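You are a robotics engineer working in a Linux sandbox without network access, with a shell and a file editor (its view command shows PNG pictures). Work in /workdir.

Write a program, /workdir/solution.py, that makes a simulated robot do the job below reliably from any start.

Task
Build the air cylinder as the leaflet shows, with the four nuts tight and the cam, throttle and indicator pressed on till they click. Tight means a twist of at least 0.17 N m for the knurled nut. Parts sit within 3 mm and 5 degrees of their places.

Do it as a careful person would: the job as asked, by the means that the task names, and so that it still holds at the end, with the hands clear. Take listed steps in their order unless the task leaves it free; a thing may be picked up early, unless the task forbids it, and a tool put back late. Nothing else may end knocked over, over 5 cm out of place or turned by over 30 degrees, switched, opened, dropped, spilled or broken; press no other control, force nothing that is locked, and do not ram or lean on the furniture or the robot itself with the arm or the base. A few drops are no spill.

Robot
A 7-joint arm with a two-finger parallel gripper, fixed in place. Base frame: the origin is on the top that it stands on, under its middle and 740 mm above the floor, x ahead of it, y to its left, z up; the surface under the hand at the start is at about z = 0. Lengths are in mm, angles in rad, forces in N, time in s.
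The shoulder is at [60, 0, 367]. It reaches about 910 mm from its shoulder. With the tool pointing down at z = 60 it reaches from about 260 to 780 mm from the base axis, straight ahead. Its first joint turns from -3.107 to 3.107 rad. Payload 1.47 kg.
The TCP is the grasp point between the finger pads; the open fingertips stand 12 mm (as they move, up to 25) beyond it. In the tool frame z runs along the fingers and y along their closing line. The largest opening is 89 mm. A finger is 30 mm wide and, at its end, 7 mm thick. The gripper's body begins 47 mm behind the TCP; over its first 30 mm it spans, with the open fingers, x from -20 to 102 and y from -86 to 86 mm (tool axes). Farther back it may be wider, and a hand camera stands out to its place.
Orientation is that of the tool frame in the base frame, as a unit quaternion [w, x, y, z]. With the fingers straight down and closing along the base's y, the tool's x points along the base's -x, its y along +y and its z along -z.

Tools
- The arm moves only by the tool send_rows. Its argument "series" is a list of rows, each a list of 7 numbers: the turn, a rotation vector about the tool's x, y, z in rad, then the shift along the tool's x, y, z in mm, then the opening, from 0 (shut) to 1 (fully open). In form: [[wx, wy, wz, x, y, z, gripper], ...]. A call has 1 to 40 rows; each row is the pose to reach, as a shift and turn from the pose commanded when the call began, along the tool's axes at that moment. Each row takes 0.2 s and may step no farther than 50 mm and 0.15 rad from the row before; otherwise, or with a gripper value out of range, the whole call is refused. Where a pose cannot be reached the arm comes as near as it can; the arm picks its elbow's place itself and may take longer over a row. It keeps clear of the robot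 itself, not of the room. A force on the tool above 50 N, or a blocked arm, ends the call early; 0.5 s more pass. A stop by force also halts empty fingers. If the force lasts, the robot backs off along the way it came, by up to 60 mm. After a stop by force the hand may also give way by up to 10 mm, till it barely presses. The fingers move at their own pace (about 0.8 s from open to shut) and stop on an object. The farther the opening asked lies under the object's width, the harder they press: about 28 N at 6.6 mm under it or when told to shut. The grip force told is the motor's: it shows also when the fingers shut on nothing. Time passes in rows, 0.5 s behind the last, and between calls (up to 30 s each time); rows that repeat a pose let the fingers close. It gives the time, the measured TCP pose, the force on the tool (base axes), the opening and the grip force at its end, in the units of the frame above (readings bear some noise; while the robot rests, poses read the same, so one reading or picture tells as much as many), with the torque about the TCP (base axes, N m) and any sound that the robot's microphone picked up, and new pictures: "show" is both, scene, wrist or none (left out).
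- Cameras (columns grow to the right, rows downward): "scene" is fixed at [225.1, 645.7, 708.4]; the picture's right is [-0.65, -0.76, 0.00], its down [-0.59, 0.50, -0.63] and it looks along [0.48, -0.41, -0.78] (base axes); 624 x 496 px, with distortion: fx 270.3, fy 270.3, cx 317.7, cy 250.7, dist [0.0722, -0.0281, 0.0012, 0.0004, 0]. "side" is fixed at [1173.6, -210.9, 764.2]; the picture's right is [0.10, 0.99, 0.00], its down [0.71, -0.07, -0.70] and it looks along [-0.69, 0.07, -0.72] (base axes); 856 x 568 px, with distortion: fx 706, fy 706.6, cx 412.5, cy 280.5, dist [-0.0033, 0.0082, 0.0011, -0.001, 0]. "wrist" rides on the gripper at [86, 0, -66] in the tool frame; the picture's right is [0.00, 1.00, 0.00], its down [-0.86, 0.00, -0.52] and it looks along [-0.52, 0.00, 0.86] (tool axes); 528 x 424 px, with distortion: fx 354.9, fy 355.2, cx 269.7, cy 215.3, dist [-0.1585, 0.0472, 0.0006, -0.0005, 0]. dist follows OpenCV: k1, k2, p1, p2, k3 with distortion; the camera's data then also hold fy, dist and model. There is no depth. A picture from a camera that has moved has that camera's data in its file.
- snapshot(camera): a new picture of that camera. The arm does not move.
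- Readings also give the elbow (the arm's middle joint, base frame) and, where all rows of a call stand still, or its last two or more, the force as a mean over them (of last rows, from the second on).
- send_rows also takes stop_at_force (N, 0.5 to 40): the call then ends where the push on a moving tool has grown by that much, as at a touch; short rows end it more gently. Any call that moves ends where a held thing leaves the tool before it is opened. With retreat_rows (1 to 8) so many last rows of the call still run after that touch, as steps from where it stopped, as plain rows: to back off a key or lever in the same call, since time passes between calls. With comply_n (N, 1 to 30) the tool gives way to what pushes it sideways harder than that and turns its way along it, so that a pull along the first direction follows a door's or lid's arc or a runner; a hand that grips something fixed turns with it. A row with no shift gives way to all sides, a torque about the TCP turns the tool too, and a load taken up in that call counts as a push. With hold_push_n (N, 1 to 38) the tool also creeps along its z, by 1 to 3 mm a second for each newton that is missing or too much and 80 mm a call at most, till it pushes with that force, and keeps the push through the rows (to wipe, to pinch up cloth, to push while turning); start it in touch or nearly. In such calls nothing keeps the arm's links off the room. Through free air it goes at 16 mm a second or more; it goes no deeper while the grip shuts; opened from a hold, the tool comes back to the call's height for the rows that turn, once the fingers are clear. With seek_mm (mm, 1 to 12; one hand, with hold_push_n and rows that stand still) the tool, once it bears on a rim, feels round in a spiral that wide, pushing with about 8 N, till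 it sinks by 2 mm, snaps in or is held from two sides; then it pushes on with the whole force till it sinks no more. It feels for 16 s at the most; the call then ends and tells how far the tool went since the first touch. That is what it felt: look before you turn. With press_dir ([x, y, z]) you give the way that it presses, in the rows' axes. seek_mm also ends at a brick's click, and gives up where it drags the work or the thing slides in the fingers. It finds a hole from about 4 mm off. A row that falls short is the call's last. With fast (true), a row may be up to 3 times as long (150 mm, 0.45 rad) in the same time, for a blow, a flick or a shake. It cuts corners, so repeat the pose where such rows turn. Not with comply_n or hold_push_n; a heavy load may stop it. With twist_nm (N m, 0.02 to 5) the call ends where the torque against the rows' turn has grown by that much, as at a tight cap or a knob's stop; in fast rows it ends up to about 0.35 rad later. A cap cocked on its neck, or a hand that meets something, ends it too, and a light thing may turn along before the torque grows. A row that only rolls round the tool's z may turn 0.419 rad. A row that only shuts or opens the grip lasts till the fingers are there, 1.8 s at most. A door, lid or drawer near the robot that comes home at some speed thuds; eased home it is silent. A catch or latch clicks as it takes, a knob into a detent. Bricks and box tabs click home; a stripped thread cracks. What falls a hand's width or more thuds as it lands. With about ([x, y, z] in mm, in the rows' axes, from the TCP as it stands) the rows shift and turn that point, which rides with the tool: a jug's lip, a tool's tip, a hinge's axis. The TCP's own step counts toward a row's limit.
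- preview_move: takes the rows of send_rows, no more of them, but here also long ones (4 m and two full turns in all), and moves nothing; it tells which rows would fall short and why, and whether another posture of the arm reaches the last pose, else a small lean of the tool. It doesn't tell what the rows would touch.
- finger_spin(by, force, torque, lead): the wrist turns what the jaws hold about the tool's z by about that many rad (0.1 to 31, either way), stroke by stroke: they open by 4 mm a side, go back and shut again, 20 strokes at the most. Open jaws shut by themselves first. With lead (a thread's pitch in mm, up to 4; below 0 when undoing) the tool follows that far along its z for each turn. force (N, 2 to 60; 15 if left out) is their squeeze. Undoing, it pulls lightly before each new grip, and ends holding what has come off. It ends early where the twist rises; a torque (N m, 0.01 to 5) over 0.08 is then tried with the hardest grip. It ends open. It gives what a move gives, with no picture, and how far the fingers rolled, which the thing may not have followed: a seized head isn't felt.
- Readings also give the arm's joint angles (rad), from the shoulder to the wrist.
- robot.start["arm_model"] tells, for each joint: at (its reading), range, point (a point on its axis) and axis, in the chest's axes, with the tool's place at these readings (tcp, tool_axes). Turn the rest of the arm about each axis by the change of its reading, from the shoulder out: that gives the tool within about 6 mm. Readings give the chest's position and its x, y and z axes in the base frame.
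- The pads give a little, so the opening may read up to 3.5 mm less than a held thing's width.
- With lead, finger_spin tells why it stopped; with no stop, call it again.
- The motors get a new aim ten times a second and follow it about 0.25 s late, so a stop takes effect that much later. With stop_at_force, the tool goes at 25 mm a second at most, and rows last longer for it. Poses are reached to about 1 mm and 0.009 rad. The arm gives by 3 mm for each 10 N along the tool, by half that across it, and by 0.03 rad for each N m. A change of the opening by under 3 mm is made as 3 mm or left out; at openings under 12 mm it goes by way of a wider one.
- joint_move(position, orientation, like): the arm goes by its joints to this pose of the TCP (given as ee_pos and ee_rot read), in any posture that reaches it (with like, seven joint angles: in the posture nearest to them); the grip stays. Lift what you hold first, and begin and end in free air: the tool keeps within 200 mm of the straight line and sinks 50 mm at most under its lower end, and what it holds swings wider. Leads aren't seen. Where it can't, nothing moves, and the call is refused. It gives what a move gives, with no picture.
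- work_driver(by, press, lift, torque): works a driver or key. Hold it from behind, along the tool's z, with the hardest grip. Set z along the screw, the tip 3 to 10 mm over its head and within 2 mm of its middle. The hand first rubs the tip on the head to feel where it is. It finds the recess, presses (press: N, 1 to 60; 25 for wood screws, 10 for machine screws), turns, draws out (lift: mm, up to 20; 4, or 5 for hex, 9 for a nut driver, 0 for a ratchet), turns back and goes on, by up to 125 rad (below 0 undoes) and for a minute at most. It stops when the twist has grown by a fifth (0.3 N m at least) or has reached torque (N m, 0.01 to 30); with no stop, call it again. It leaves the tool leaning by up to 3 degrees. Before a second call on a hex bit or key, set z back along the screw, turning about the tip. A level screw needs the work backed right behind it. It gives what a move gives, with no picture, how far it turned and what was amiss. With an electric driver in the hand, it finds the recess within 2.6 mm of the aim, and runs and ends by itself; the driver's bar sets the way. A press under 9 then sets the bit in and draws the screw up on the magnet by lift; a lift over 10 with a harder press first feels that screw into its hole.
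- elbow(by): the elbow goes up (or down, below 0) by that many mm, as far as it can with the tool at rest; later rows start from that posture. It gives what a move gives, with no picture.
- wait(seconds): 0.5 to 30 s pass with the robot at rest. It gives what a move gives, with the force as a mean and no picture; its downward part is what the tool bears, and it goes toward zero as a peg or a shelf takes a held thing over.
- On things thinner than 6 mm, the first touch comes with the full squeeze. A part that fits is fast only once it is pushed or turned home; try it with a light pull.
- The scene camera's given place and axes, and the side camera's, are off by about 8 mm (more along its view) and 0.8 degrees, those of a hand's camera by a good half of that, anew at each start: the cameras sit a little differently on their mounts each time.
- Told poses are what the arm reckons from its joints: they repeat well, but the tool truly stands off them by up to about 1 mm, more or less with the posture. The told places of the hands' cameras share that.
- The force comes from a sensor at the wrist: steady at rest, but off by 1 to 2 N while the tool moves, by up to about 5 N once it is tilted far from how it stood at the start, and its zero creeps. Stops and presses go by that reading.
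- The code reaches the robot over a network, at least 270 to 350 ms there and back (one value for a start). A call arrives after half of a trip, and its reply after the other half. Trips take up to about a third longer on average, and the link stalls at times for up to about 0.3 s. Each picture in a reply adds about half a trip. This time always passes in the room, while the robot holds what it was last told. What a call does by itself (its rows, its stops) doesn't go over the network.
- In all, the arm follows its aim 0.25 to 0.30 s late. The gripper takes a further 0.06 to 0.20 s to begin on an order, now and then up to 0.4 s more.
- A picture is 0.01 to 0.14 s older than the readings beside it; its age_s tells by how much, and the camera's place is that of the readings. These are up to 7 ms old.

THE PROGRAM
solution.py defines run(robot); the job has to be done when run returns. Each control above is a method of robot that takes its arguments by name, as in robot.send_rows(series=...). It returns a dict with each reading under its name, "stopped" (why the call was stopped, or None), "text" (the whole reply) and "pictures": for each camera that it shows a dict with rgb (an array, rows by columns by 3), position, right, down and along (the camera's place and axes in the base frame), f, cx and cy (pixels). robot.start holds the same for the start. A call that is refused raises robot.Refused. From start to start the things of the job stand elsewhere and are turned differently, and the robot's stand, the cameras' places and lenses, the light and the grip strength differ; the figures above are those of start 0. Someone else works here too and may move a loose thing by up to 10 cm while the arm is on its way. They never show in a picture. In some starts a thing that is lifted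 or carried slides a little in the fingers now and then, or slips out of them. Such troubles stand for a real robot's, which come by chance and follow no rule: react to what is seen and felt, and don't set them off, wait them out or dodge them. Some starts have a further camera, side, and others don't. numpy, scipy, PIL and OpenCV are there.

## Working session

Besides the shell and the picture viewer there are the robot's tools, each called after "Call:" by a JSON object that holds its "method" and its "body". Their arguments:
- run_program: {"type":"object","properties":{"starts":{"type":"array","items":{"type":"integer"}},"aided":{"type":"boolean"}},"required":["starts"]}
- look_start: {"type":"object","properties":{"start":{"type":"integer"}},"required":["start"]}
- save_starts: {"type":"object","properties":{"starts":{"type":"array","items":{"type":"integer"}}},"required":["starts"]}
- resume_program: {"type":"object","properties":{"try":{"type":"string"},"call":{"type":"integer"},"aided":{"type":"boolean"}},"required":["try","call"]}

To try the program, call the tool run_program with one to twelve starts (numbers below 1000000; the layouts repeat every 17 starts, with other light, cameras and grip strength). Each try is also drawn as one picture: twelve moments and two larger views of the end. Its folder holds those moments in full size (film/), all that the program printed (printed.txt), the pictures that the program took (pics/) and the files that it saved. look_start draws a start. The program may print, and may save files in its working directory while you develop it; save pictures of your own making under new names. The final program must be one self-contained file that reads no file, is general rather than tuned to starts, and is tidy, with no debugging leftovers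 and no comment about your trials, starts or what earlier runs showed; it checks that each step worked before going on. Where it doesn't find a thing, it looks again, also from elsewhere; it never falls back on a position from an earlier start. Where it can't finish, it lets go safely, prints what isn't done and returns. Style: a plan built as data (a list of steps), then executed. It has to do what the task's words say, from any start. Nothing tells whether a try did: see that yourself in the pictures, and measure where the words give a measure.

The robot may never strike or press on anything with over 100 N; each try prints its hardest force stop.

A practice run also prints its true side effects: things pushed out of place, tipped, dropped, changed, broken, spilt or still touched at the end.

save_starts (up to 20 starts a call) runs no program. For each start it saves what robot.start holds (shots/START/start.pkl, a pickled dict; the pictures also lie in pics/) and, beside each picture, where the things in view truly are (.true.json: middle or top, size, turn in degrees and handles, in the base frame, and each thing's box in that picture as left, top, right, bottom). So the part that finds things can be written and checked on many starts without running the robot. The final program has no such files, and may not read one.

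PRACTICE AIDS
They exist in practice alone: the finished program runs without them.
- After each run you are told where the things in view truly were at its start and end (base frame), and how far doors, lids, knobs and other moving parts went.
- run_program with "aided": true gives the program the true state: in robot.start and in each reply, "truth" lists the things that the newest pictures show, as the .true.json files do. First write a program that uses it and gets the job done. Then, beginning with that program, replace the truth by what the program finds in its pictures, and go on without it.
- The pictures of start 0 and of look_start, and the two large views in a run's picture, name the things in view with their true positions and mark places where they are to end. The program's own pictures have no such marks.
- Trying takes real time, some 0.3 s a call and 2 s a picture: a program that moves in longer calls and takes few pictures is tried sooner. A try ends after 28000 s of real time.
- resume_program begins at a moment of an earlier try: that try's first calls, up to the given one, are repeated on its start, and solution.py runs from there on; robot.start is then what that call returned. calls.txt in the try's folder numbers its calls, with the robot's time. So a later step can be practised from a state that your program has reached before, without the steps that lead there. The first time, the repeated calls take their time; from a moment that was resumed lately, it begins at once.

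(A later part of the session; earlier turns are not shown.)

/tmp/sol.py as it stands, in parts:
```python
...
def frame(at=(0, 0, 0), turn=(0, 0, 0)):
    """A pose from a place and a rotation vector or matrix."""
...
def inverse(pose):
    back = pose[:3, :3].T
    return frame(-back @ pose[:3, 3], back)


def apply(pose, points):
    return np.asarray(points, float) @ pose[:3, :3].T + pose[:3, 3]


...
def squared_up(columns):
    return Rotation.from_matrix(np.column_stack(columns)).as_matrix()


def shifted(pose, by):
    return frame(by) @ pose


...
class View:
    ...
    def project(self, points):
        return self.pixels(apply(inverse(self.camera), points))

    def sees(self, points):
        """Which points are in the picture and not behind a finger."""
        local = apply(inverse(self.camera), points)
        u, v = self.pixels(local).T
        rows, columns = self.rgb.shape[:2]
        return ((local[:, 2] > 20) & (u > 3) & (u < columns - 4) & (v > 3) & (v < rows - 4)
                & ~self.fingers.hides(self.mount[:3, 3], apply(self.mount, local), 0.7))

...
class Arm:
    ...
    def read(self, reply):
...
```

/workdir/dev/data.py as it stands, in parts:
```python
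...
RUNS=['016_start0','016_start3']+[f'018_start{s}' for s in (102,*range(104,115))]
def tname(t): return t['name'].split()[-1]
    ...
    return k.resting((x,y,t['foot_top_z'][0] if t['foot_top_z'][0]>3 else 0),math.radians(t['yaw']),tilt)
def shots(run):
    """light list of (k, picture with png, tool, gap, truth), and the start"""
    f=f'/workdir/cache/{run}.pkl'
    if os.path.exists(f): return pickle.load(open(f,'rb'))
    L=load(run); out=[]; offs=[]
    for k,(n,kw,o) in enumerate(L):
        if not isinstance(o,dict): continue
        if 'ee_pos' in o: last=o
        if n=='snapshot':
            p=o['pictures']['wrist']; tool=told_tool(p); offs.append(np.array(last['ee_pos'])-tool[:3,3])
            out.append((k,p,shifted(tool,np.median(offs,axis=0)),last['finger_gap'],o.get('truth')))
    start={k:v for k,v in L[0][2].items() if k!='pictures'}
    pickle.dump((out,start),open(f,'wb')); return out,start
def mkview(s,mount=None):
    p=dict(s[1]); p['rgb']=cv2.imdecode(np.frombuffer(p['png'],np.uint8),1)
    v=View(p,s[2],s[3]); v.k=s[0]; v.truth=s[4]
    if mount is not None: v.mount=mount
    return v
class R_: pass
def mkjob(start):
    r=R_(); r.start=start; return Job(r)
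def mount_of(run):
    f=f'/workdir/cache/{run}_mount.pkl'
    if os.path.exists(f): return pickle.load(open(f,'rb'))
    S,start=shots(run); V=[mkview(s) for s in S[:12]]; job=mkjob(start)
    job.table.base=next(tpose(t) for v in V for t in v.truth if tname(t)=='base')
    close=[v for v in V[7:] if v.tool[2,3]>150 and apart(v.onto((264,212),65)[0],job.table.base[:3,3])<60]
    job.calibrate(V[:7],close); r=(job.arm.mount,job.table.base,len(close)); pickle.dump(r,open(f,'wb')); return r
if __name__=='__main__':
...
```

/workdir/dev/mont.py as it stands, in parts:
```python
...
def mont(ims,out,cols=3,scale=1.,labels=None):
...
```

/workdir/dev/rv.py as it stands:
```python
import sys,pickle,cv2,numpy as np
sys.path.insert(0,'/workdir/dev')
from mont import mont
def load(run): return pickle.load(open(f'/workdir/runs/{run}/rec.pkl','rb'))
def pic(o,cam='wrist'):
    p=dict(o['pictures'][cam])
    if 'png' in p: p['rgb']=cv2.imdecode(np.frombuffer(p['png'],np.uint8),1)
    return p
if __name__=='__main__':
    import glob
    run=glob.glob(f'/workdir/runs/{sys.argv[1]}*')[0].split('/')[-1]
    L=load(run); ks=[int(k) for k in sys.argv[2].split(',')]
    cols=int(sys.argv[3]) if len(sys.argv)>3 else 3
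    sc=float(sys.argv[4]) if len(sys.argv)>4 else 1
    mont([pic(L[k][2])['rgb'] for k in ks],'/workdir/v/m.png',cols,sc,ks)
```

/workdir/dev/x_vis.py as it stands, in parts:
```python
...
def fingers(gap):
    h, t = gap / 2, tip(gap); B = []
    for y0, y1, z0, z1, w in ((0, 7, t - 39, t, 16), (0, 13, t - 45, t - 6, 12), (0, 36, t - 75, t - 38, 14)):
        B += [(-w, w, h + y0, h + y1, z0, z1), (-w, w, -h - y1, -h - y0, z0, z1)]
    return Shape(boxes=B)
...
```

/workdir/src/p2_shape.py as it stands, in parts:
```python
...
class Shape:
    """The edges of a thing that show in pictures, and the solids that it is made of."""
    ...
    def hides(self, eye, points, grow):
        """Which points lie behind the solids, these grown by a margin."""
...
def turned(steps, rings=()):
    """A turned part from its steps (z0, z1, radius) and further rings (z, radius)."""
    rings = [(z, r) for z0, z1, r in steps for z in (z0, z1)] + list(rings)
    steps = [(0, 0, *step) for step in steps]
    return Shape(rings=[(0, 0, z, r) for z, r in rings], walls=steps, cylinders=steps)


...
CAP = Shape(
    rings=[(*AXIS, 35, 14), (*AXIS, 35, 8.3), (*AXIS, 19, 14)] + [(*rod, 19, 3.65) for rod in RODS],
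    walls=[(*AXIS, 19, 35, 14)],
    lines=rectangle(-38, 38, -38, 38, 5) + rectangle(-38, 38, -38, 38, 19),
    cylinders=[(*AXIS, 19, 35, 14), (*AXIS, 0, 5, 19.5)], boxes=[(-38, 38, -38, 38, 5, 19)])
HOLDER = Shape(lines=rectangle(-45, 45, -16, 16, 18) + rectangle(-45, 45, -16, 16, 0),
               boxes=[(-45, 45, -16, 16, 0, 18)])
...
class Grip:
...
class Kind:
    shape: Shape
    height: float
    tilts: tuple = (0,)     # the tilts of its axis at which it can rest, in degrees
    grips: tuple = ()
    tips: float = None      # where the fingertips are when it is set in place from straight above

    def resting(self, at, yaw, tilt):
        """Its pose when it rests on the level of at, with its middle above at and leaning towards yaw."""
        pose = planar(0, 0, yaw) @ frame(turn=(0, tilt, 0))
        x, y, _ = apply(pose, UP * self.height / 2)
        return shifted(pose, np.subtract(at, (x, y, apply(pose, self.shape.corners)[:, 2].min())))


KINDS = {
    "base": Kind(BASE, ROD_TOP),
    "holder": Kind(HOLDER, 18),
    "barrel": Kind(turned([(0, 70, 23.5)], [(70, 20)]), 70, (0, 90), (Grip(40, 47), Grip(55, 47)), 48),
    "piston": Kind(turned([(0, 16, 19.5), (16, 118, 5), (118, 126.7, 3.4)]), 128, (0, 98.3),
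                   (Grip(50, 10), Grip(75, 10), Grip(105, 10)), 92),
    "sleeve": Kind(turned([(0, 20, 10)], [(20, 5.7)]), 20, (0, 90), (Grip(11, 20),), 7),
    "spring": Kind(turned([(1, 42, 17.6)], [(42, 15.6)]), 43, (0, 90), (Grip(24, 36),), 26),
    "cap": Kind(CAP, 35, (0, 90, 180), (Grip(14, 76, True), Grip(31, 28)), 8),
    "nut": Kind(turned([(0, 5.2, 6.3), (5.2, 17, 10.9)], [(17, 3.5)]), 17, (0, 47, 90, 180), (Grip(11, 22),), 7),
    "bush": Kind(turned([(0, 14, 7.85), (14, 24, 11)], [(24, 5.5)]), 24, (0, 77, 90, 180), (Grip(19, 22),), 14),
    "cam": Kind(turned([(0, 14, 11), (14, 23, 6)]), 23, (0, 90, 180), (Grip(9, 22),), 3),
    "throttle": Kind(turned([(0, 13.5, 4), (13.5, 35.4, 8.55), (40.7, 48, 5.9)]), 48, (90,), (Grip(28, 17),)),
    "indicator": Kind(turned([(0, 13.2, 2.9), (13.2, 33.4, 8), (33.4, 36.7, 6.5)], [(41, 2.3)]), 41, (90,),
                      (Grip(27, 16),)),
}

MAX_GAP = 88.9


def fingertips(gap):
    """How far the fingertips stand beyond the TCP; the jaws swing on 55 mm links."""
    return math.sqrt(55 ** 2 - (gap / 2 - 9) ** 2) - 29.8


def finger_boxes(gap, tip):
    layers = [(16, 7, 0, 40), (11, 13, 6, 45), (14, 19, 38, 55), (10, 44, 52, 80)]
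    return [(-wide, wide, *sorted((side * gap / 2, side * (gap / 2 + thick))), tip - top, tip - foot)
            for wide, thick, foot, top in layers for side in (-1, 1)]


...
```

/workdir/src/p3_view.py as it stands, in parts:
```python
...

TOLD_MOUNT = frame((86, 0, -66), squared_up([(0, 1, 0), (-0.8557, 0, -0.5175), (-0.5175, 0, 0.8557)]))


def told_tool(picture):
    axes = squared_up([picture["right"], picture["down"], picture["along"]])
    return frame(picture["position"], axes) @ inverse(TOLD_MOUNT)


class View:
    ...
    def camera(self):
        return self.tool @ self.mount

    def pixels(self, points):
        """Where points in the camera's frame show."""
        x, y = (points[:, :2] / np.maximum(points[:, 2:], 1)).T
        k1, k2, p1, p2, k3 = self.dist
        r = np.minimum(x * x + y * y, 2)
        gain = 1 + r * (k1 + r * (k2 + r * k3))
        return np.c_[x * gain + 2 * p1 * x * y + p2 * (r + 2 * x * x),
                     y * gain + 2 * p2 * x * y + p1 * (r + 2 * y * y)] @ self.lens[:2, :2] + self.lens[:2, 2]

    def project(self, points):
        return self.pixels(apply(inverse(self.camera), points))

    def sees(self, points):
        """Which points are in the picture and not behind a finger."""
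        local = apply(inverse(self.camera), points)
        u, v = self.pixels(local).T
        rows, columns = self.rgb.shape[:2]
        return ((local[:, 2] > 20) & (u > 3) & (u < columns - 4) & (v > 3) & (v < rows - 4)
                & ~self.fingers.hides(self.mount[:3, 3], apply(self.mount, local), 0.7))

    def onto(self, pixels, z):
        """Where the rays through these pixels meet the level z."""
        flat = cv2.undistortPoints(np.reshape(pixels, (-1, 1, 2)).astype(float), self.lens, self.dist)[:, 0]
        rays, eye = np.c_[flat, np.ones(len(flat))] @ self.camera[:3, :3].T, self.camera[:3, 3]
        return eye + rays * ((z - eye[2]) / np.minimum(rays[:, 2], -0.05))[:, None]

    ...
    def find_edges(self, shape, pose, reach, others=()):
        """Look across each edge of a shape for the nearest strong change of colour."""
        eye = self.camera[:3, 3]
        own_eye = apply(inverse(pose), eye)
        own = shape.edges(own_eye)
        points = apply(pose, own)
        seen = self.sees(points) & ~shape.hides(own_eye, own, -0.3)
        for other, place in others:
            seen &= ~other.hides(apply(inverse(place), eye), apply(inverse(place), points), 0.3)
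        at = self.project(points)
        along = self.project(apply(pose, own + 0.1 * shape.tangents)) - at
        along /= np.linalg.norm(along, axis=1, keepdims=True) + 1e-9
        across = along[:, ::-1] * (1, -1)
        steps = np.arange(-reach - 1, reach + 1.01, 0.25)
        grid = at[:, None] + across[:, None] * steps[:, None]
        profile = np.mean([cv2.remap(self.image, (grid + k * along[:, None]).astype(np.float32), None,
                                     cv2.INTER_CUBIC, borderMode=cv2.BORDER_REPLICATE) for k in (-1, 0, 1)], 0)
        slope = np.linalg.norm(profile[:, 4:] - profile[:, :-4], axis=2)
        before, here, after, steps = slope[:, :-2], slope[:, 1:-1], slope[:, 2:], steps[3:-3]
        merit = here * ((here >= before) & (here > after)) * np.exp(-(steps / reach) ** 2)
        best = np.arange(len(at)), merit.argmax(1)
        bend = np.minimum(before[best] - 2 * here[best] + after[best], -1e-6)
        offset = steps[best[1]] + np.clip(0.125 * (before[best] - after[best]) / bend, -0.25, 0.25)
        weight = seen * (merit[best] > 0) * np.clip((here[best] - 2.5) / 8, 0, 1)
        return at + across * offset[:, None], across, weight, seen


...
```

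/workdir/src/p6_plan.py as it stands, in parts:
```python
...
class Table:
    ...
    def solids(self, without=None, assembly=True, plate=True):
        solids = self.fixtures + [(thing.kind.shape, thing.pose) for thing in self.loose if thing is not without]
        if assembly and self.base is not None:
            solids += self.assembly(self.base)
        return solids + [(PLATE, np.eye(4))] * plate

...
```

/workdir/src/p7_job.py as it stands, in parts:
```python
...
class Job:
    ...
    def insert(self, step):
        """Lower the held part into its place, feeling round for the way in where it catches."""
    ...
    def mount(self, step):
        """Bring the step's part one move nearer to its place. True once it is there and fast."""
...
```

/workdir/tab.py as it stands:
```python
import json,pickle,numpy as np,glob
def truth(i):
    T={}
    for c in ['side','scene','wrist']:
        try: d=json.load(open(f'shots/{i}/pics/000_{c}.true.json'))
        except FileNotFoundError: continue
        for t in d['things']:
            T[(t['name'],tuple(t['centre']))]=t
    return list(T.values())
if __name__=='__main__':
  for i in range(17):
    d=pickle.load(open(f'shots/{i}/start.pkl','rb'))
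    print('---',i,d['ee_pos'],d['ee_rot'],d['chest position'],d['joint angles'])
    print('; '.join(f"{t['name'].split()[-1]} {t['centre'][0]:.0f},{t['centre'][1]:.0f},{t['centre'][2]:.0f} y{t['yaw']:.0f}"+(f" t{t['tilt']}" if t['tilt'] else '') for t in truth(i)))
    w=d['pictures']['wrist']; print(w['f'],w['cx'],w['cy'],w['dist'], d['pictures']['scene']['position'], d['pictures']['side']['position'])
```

View /workdir/v/m.png

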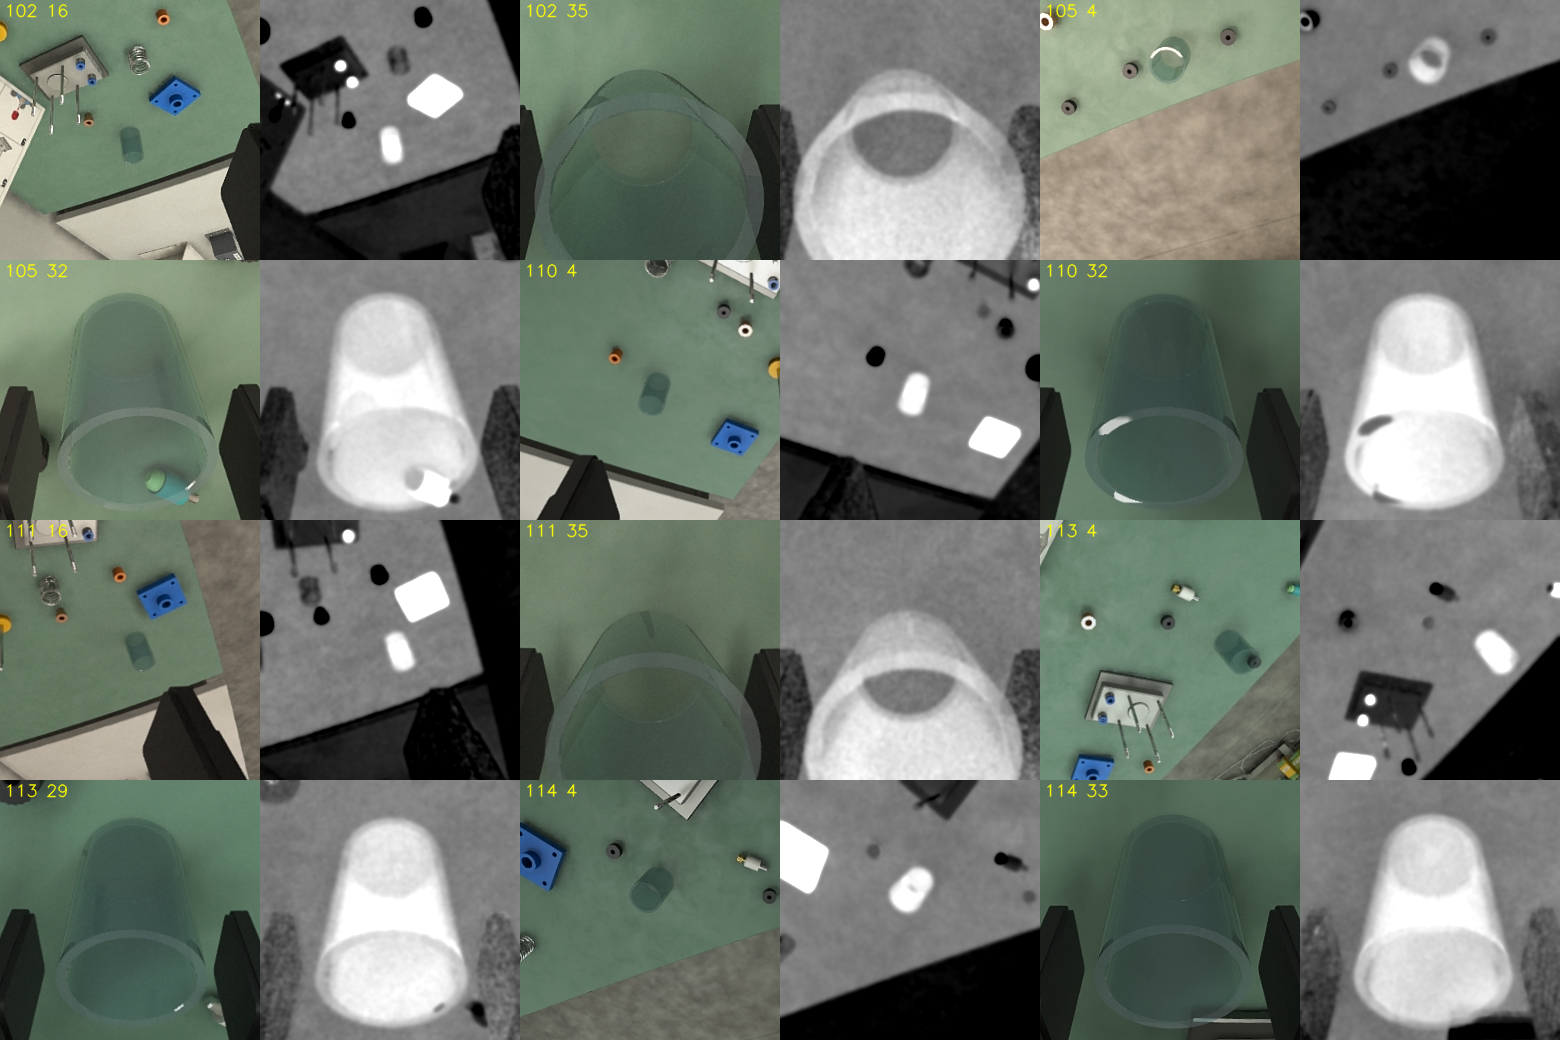

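```bash
cd /workdir && cat > dev/crops.py <<'E'
exec(open('/workdir/dev/data.py').read().split("if __name__")[0])
import random; random.seed(int(sys.argv[1]))
names=sys.argv[2].split(','); C={n:[] for n in names}
for run in RUNS:
    S,_=shots(run); m,_,_=mount_of(run)
    for s in S:
        for t in s[4]:
            if tname(t) in C and t['foot_top_z'][0]<1: C[tname(t)].append((run,s,m,t))
ims=[];lab=[]
for n in names:
    random.shuffle(C[n]); k=0
    for run,s,m,t in C[n]:
        v=mkview(s,m); c=np.array([t['centre']],float)
        if not v.sees(c).all(): continue
        d=apply(inverse(v.camera),c)[0,2]; h=int(355/d*(30 if n not in('spring','holder') else 55)); u,w=v.project(c)[0].astype(int)
        if u<h or w<h or u>528-h or w>424-h: continue
        ims.append(cv2.resize(v.rgb[w-h:w+h,u-h:u+h],(130,130),interpolation=cv2.INTER_CUBIC)); lab.append(f'{run[-3:]} {s[0]}'); k+=1
        if k==24: break
mont(ims,'v/m.png',12,1,lab)
E
python dev/crops.py 1 bush,sleeve,throttle,indicator,nut,spring; python - <<'E'
import sys; sys.path.insert(0,'/workdir')
from tab import truth
for s in range(17): print(s,[(t['name'].split()[-1],t['tilt']) for t in truth(s) if t['tilt']>2 and t['name'].split()[-1] not in('throttle','indicator')], len(truth(s)), [(t['name'].split()[-1],t['tilt']) for t in truth(s) if t['name'].split()[-1] in('throttle','indicator')])
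E
```

```text
0 [] 16 [('throttle', 90), ('indicator', 90)]
1 [] 16 [('throttle', 90), ('indicator', 90)]
2 [] 16 [('throttle', 90), ('indicator', 90)]
3 [] 16 [('throttle', 90), ('indicator', 90)]
4 [] 16 [('throttle', 90), ('indicator', 90)]
5 [] 16 [('throttle', 90), ('indicator', 90)]
6 [] 16 [('throttle', 90), ('indicator', 90)]
7 [] 16 [('throttle', 90), ('indicator', 90)]
8 [] 15 [('throttle', 90), ('indicator', 90)]
9 [] 16 [('throttle', 90), ('indicator', 90)]
10 [] 16 [('throttle', 90), ('indicator', 90)]
11 [] 16 [('throttle', 90), ('indicator', 90)]
12 [] 14 [('throttle', 90), ('indicator', 90)]
13 [] 15 [('throttle', 90), ('indicator', 90)]
14 [] 16 [('throttle', 90), ('indicator', 90)]
15 [] 16 [('throttle', 90), ('indicator', 90)]
16 [] 15 [('throttle', 90), ('indicator', 90)]
```

View /workdir/v/m.png

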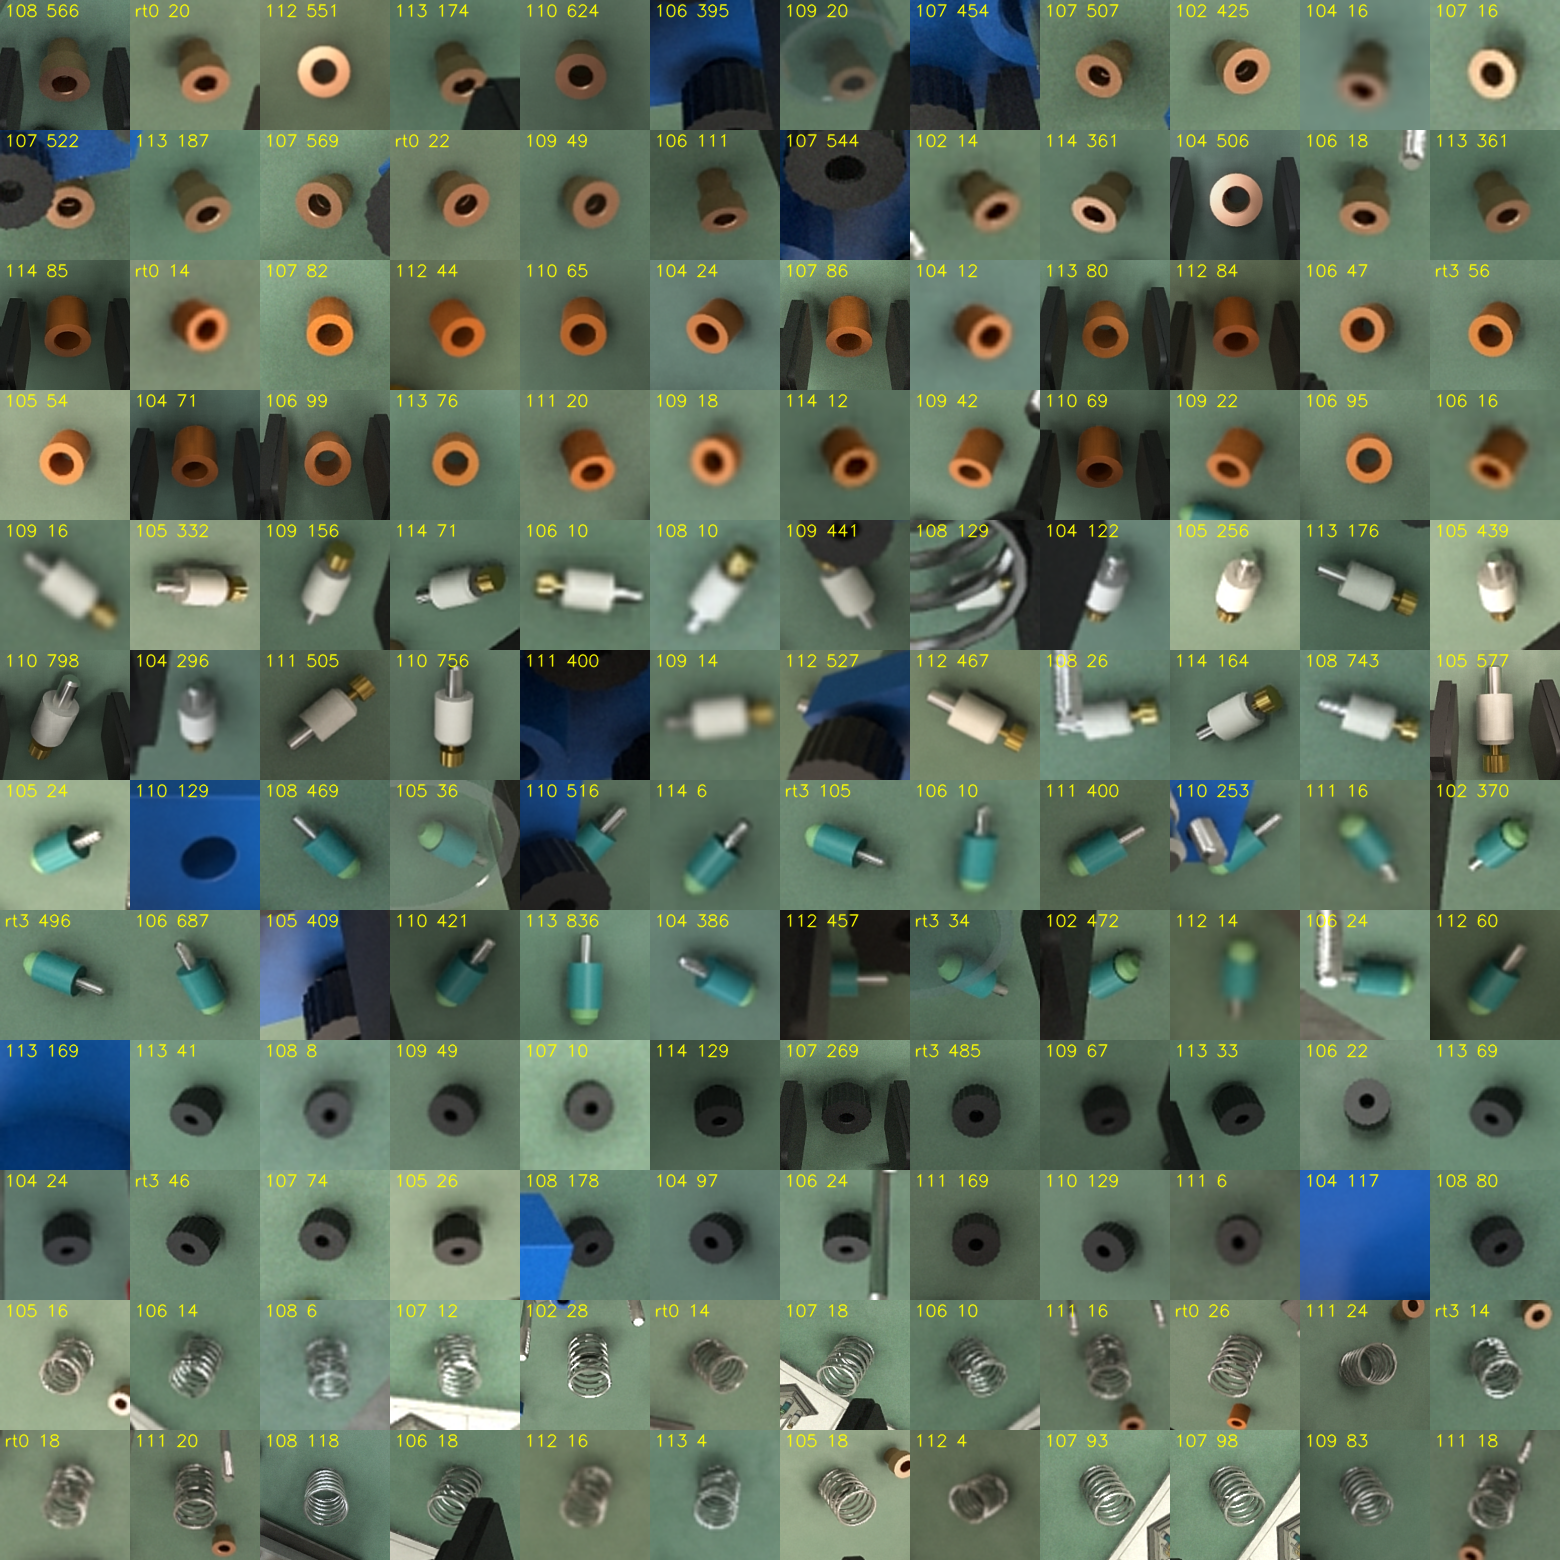

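```bash
cd /workdir && cp -r src src_018 && python - <<'E'
import re
p='/workdir/src/p3_view.py'; s=open(p).read()
head=s[:s.index('def told_tool')]
rest=s[s.index('    def pixels(self, points):'):]
new=head+'''TABLE_GREEN = np.array([105, 128, 107], np.float32)

# A colour is a range of warmth, of greenness and of lightness, as logarithms of ratios to the table's colour.
COLOURS = {
    "table": ((-0.05, 0.05), (-0.045, 0.06), (-1.2, 0.7)),
    "glass": ((-0.3, -0.055), (-0.1, 0.08), (-0.9, 0.15)),
    "blue": ((-9, -0.45), (-0.5, 0.07), (-1.6, 1)),
    "teal": ((-9, -0.35), (0.1, 9), (-1.3, 1)),
    "red": ((0.4, 9), (-9, -0.45), (-9, 1)),
    "yellow": ((0.55, 9), (0.15, 9), (-1.3, 1)),
    "orange": ((0.9, 9), (-0.42, 0.13), (-1.8, 1)),
    "bronze": ((0.22, 0.9), (-0.35, 0.14), (-1.6, 1)),
    "grey": ((-0.05, 0.25), (-0.3, -0.045), (-0.9, 1)),
    "dark": ((-0.08, 0.22), (-0.3, -0.06), (-9, -0.3)),
    "white": ((-0.05, 0.25), (-0.3, -0.08), (0.05, 1)),
}


class Camera:
    """What is learnt of the wrist camera: how it sits on the hand, and how it renders the table's green."""

    def __init__(self):
        self.mount = TOLD_MOUNT
        self.offsets, self.greens = [], []

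    def view(self, picture, tcp, gap):
        axes = squared_up([picture["right"], picture["down"], picture["along"]])
        tool = frame(picture["position"], axes) @ inverse(TOLD_MOUNT)
        self.offsets.append(tcp - tool[:3, 3])
        samples = picture["rgb"][::4, ::4].reshape(-1, 3).astype(np.float32)
        red, green, blue = samples.T
        samples = samples[(green > 1.1 * red) & (green > 1.05 * blue) & (green > 50)]
        if len(samples) > 400 or not self.greens:
            self.greens.append(np.median(samples, axis=0) if len(samples) else TABLE_GREEN)
        cast = np.median([seen / seen[1] for seen in self.greens[:12]], axis=0)
        return View(self, picture, shifted(tool, np.median(self.offsets, axis=0)), gap, cast * self.greens[-1][1])


class View:
    """A picture of the wrist camera, with the pose of the tool that it was taken from."""

    def __init__(self, camera, picture, tool, gap, green):
        self.camera, self.tool, self.green = camera, tool, green
        self.lens = np.array([[picture["f"], 0, picture["cx"]], [0, picture["fy"], picture["cy"]], [0, 0, 1]])
        self.dist = np.array(picture["dist"], float)
        self.image = cv2.GaussianBlur(picture["rgb"].astype(np.float32), (0, 0), 0.6)
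        self.size = self.image.shape[1::-1]
        self.fingers = Shape(boxes=finger_boxes(gap, fingertips(gap)))
        self.masks = {}

    @property
    def pose(self):
        return self.tool @ self.camera.mount

    @functools.cached_property
    def tones(self):
        balanced = cv2.GaussianBlur(self.image, (0, 0), 0.8) * (TABLE_GREEN / self.green)
        red, green, blue = np.log((balanced + 6) / (TABLE_GREEN + 6)).transpose(2, 0, 1)
        return np.dstack([red - blue, green - (red + blue) / 2, green])

    def shows(self, colour):
        """Which pixels have a colour."""
        if colour not in self.masks:
            self.masks[colour] = cv2.inRange(self.tones, *np.array(COLOURS[colour], float).T) > 0
        return self.masks[colour]

    def clear_of(self, solids):
        """Which pixels show the level of the table past the fingers and these solids."""
        grid = np.dstack(np.meshgrid(*(np.arange(1.5, count, 4) for count in self.size)))
        eye, points = self.pose[:3, 3], self.onto(grid, 0)
        hidden = np.zeros(len(points), bool)
        for shape, pose in [(self.fingers, self.tool), *solids]:
            hidden |= shape.hides(apply(inverse(pose), eye), apply(inverse(pose), points), 2.5)
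        return cv2.resize(hidden.reshape(grid.shape[:2]).astype(np.uint8), self.size, interpolation=cv2.INTER_NEAREST) == 0

'''+rest
new=new.replace('inverse(self.camera)','inverse(self.pose)').replace('self.camera[:3, :3].T, self.camera[:3, 3]','self.pose[:3, :3].T, self.pose[:3, 3]').replace('eye = self.camera[:3, 3]','eye = self.pose[:3, 3]')
new=new.replace('rows, columns = self.rgb.shape[:2]','columns, rows = self.size').replace('self.fingers.hides(self.mount[:3, 3], apply(self.mount, local), 0.7)','self.fingers.hides(self.camera.mount[:3, 3], apply(self.camera.mount, local), 0.7)')
new=new.replace('0.8557)]))\n\n\nTABLE_GREEN','0.8557)]))\nTABLE_GREEN')
open(p,'w').write(new)
p='/workdir/dev/data.py'; s=open(p).read()
s=s[:s.index('def shots(run)')]+'''def shots(run):
    """light list of (k, picture with png, tcp, gap, truth), and the start"""
    f=f'/workdir/cache/{run}_s.pkl'
    if os.path.exists(f): return pickle.load(open(f,'rb'))
    L=load(run); out=[]
    for k,(n,kw,o) in enumerate(L):
        if not isinstance(o,dict): continue
        if 'ee_pos' in o: last=o
        if n=='snapshot': out.append((k,o['pictures']['wrist'],np.array(last['ee_pos']),last['finger_gap'],o.get('truth')))
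    start={k:v for k,v in L[0][2].items() if k!='pictures'}
    pickle.dump((out,start),open(f,'wb')); return out,start
def views(run,n=None,calibrated=True,cam=None):
    cam=cam or Camera()
    if calibrated: cam.mount=mount_of(run)[0]
    for s in shots(run)[0][:n]:
        p=dict(s[1]); p['rgb']=cv2.imdecode(np.frombuffer(p['png'],np.uint8),1)
        v=cam.view(p,s[2],s[3]); v.k=s[0]; v.truth=s[4]; v.rgb=p['rgb']; v.gap=s[3]
        yield v
class R_: pass
def mkjob(run):
    r=R_(); r.start=shots(run)[1]; return Job(r)
def mount_of(run): return pickle.load(open(f'/workdir/cache/{run}_mount.pkl','rb'))
PAL=dict(table=(0,70,0),glass=(0,200,255),blue=(0,0,255),teal=(0,255,170),red=(255,0,0),yellow=(255,255,0),orange=(255,128,0),bronze=(150,80,60),grey=(140,140,140),dark=(110,0,130),white=(255,255,255))
def labels(v):
    o=np.zeros_like(v.rgb)
    for c,col in PAL.items(): o[v.shows(c)]=col
    return o
'''
open(p,'w').write(s)
E
rm cache/*[0-9].pkl; cat > dev/t1.py <<'E'
exec(open('/workdir/dev/data.py').read())
ims=[];lab=[]
for run,ks in (('018_start105',(4,5,9)),('018_start110',(4,5,8)),):
    V=list(views(run,13))
    for k in ks: ims.append(V[k].rgb); lab.append(f'{run} {k}')
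    for k in ks: ims.append(labels(V[k])); lab.append('')
mont(ims,'v/m.png',3,1,lab)
E
python dev/t1.py
```

```text
(no output)
```

View /workdir/v/m.png

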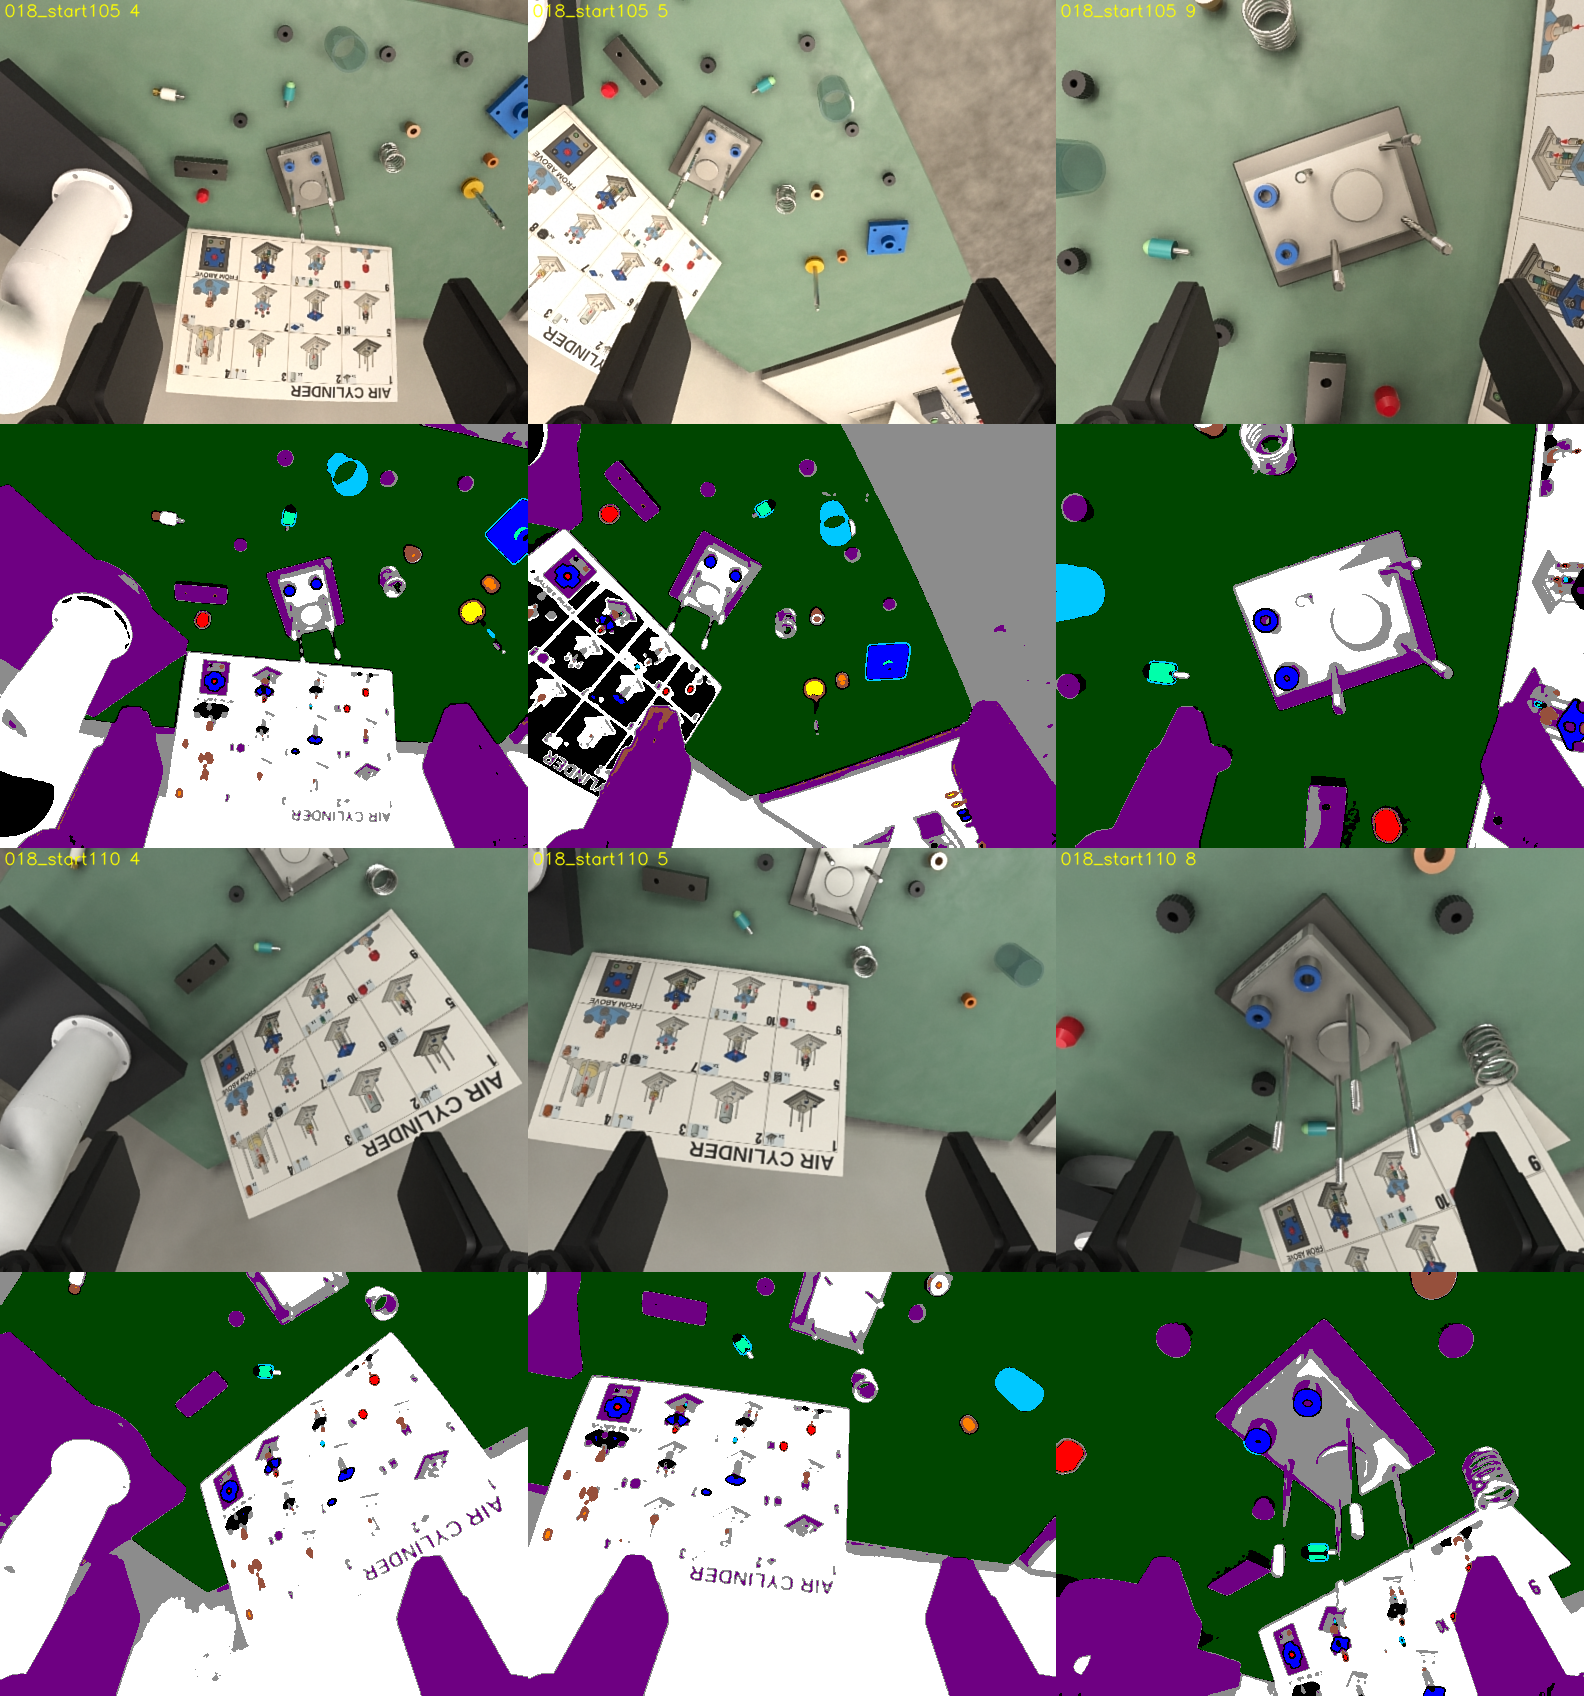

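```bash
cd /workdir && python - <<'E'
import re
p='/workdir/src/p3_view.py'; s=open(p).read()
s=s.replace('''    "yellow": ((0.55, 9), (0.15, 9), (-1.3, 1)),
''','''    "yellow": ((0.55, 9), (0.15, 9), (-1.3, 1)),
    "brass": ((0.3, 9), (-0.08, 9), (-1.5, 1)),
''').replace('''"grey": ((-0.05, 0.25), (-0.3, -0.045), (-0.9, 1)),''','''"grey": ((-0.15, 0.25), (-0.3, -0.045), (-0.9, 1.3)),''').replace('''"dark": ((-0.08, 0.22), (-0.3, -0.06), (-9, -0.3)),''','''"dark": ((-0.08, 0.25), (-0.3, -0.04), (-9, -0.3)),''').replace('''"white": ((-0.05, 0.25), (-0.3, -0.08), (0.05, 1)),''','''"white": ((-0.15, 0.25), (-0.3, -0.08), (0.05, 1.3)),''')
open(p,'w').write(s)
p='/workdir/src/p2_shape.py'; s=open(p).read()
old=s[s.index('KINDS = {'):s.index('MAX_GAP =')]
new='''KINDS = {
    "holder": Kind(HOLDER, 18, ("dark",)),
    "cap": Kind(CAP, 35, ("blue",) * 3, (0, 180, 90), (Grip(14, 76, True), Grip(31, 28)), 8),
    "piston": Kind(turned([(0, 16, 19.5), (16, 118, 5), (118, 126.7, 3.4)]), 128, ("yellow", None, None), (0, 98.3),
                   (Grip(50, 10), Grip(75, 10), Grip(105, 10)), 92),
    "cam": Kind(turned([(0, 14, 11), (14, 23, 6)]), 23, ("red",) * 2, (0, 180, 90), (Grip(9, 22),), 3),
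    "sleeve": Kind(turned([(0, 20, 10)], [(20, 5.7)]), 20, ("orange",), (0, 90), (Grip(11, 20),), 7),
    "barrel": Kind(turned([(0, 70, 23.5)], [(70, 20)]), 70, ("glass",), (0, 90), (Grip(40, 47), Grip(55, 47)), 48),
    "indicator": Kind(turned([(13.2, 33.4, 8), (0, 13.2, 2.9), (33.4, 36.7, 6.5)], [(41, 2.3)]), 41,
                      ("teal", "grey", None), (90,), (Grip(27, 16),)),
    "throttle": Kind(turned([(13.5, 35.4, 8.55), (0, 13.5, 4), (40.7, 48, 5.9)]), 48, ("grey", "grey", "brass"), (90,),
                     (Grip(28, 17),)),
    "bush": Kind(turned([(14, 24, 11), (0, 14, 7.85)], [(24, 5.5)]), 24, ("bronze",) * 2, (0, 180, 77, 90),
                 (Grip(19, 22),), 14),
    "spring": Kind(turned([(1, 42, 17.6)], [(42, 15.6)]), 43, ("grey",), (0, 90), (Grip(24, 36),), 26),
    "nut": Kind(turned([(5.2, 17, 10.9), (0, 5.2, 6.3)], [(17, 3.5)]), 17, ("dark",) * 2, (0, 180, 47, 90),
                (Grip(11, 22),), 7),
}

'''
s=s.replace(old,new).replace('''    height: float
    tilts''','''    height: float
    colours: tuple          # of the shape's solids; it is first looked for by the first
    tilts''')
open(p,'w').write(s)
E
python - <<'E'
import sys; sys.path.insert(0,'/workdir')
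from tab import truth
for s in range(17): print(s,[(t['centre'],t['size'],t['yaw']) for t in truth(s) if t['name'].split()[-1] in('leaflet',)],[(t['centre'],t['yaw']) for t in truth(s) if t['name'].split()[-1] in('base',)])
E
ls /workdir/runs/018_start109/pics | head -3; python - <<'E'
import sys; sys.path.insert(0,'/workdir/dev')
exec(open('/workdir/dev/data.py').read())
for run in ('018_start108','018_start109','016_start0'):
    seen=set()
    for s in shots(run)[0]:
        for t in s[4]:
            key=(tname(t),t['tilt']//5,round(t['foot_top_z'][0]/4))
            if t['tilt']>3 and tname(t) not in('throttle','indicator') and key not in seen: seen.add(key); print(run,s[0],tname(t),t['centre'],t['tilt'],t['foot_top_z'],t['size'])
E
```

```text
0 [([246.0, -436.0, 133.0], [420.0, 193.0, 265.0], 145.0)] [([489.0, -360.0, 63.0], 133.0)]
1 [([495.0, -135.0, 133.0], [420.0, 193.0, 265.0], -176.0)] [([484.0, 331.0, 63.0], -173.0)]
2 [([223.0, -365.0, 133.0], [420.0, 193.0, 265.0], 138.0)] [([455.0, -203.0, 63.0], 135.0)]
3 [([144.0, -395.0, 133.0], [420.0, 193.0, 265.0], 134.0)] [([321.0, -223.0, 63.0], 158.0)]
4 [([122.0, -542.0, 133.0], [420.0, 193.0, 265.0], 142.0)] [([385.0, -284.0, 63.0], -130.0)]
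5 [([164.0, -440.0, 133.0], [420.0, 193.0, 265.0], 132.0)] [([428.0, -255.0, 63.0], 59.0)]
6 [([419.0, -196.0, 133.0], [420.0, 193.0, 265.0], -179.0)] [([483.0, 248.0, 63.0], -6.0)]
7 [([188.0, -594.0, 133.0], [420.0, 193.0, 265.0], 140.0)] [([367.0, -292.0, 63.0], 135.0)]
8 [] [([472.0, 34.0, 63.0], 176.0)]
9 [([223.0, -363.0, 133.0], [420.0, 193.0, 265.0], 129.0)] [([536.0, -134.0, 63.0], 111.0)]
10 [([148.0, -464.0, 133.0], [420.0, 193.0, 265.0], 135.0)] [([332.0, -304.0, 63.0], -82.0)]
11 [([377.0, -84.0, 133.0], [420.0, 193.0, 265.0], 179.0)] [([612.0, 263.0, 63.0], 15.0)]
12 [] [([405.0, -158.0, 63.0], -108.0)]
13 [] [([420.0, -308.0, 63.0], -64.0)]
14 [([395.0, -141.0, 133.0], [420.0, 193.0, 265.0], 165.0)] [([538.0, 158.0, 63.0], -173.0)]
15 [([247.0, -556.0, 133.0], [420.0, 193.0, 265.0], 133.0)] [([404.0, -318.0, 63.0], 130.0)]
16 [] [([512.0, -274.0, 63.0], 50.0)]
000_scene.json
000_scene.png
000_side.json
018_start109 573 bush [428.0, -440.0, 10.0] 90 [-3.0, 24.0] [22.0, 21.0, 24.0]
018_start109 642 cam [457.0, -140.0, 11.0] 89 [-5.0, 26.0] [22.0, 22.0, 23.0]
```

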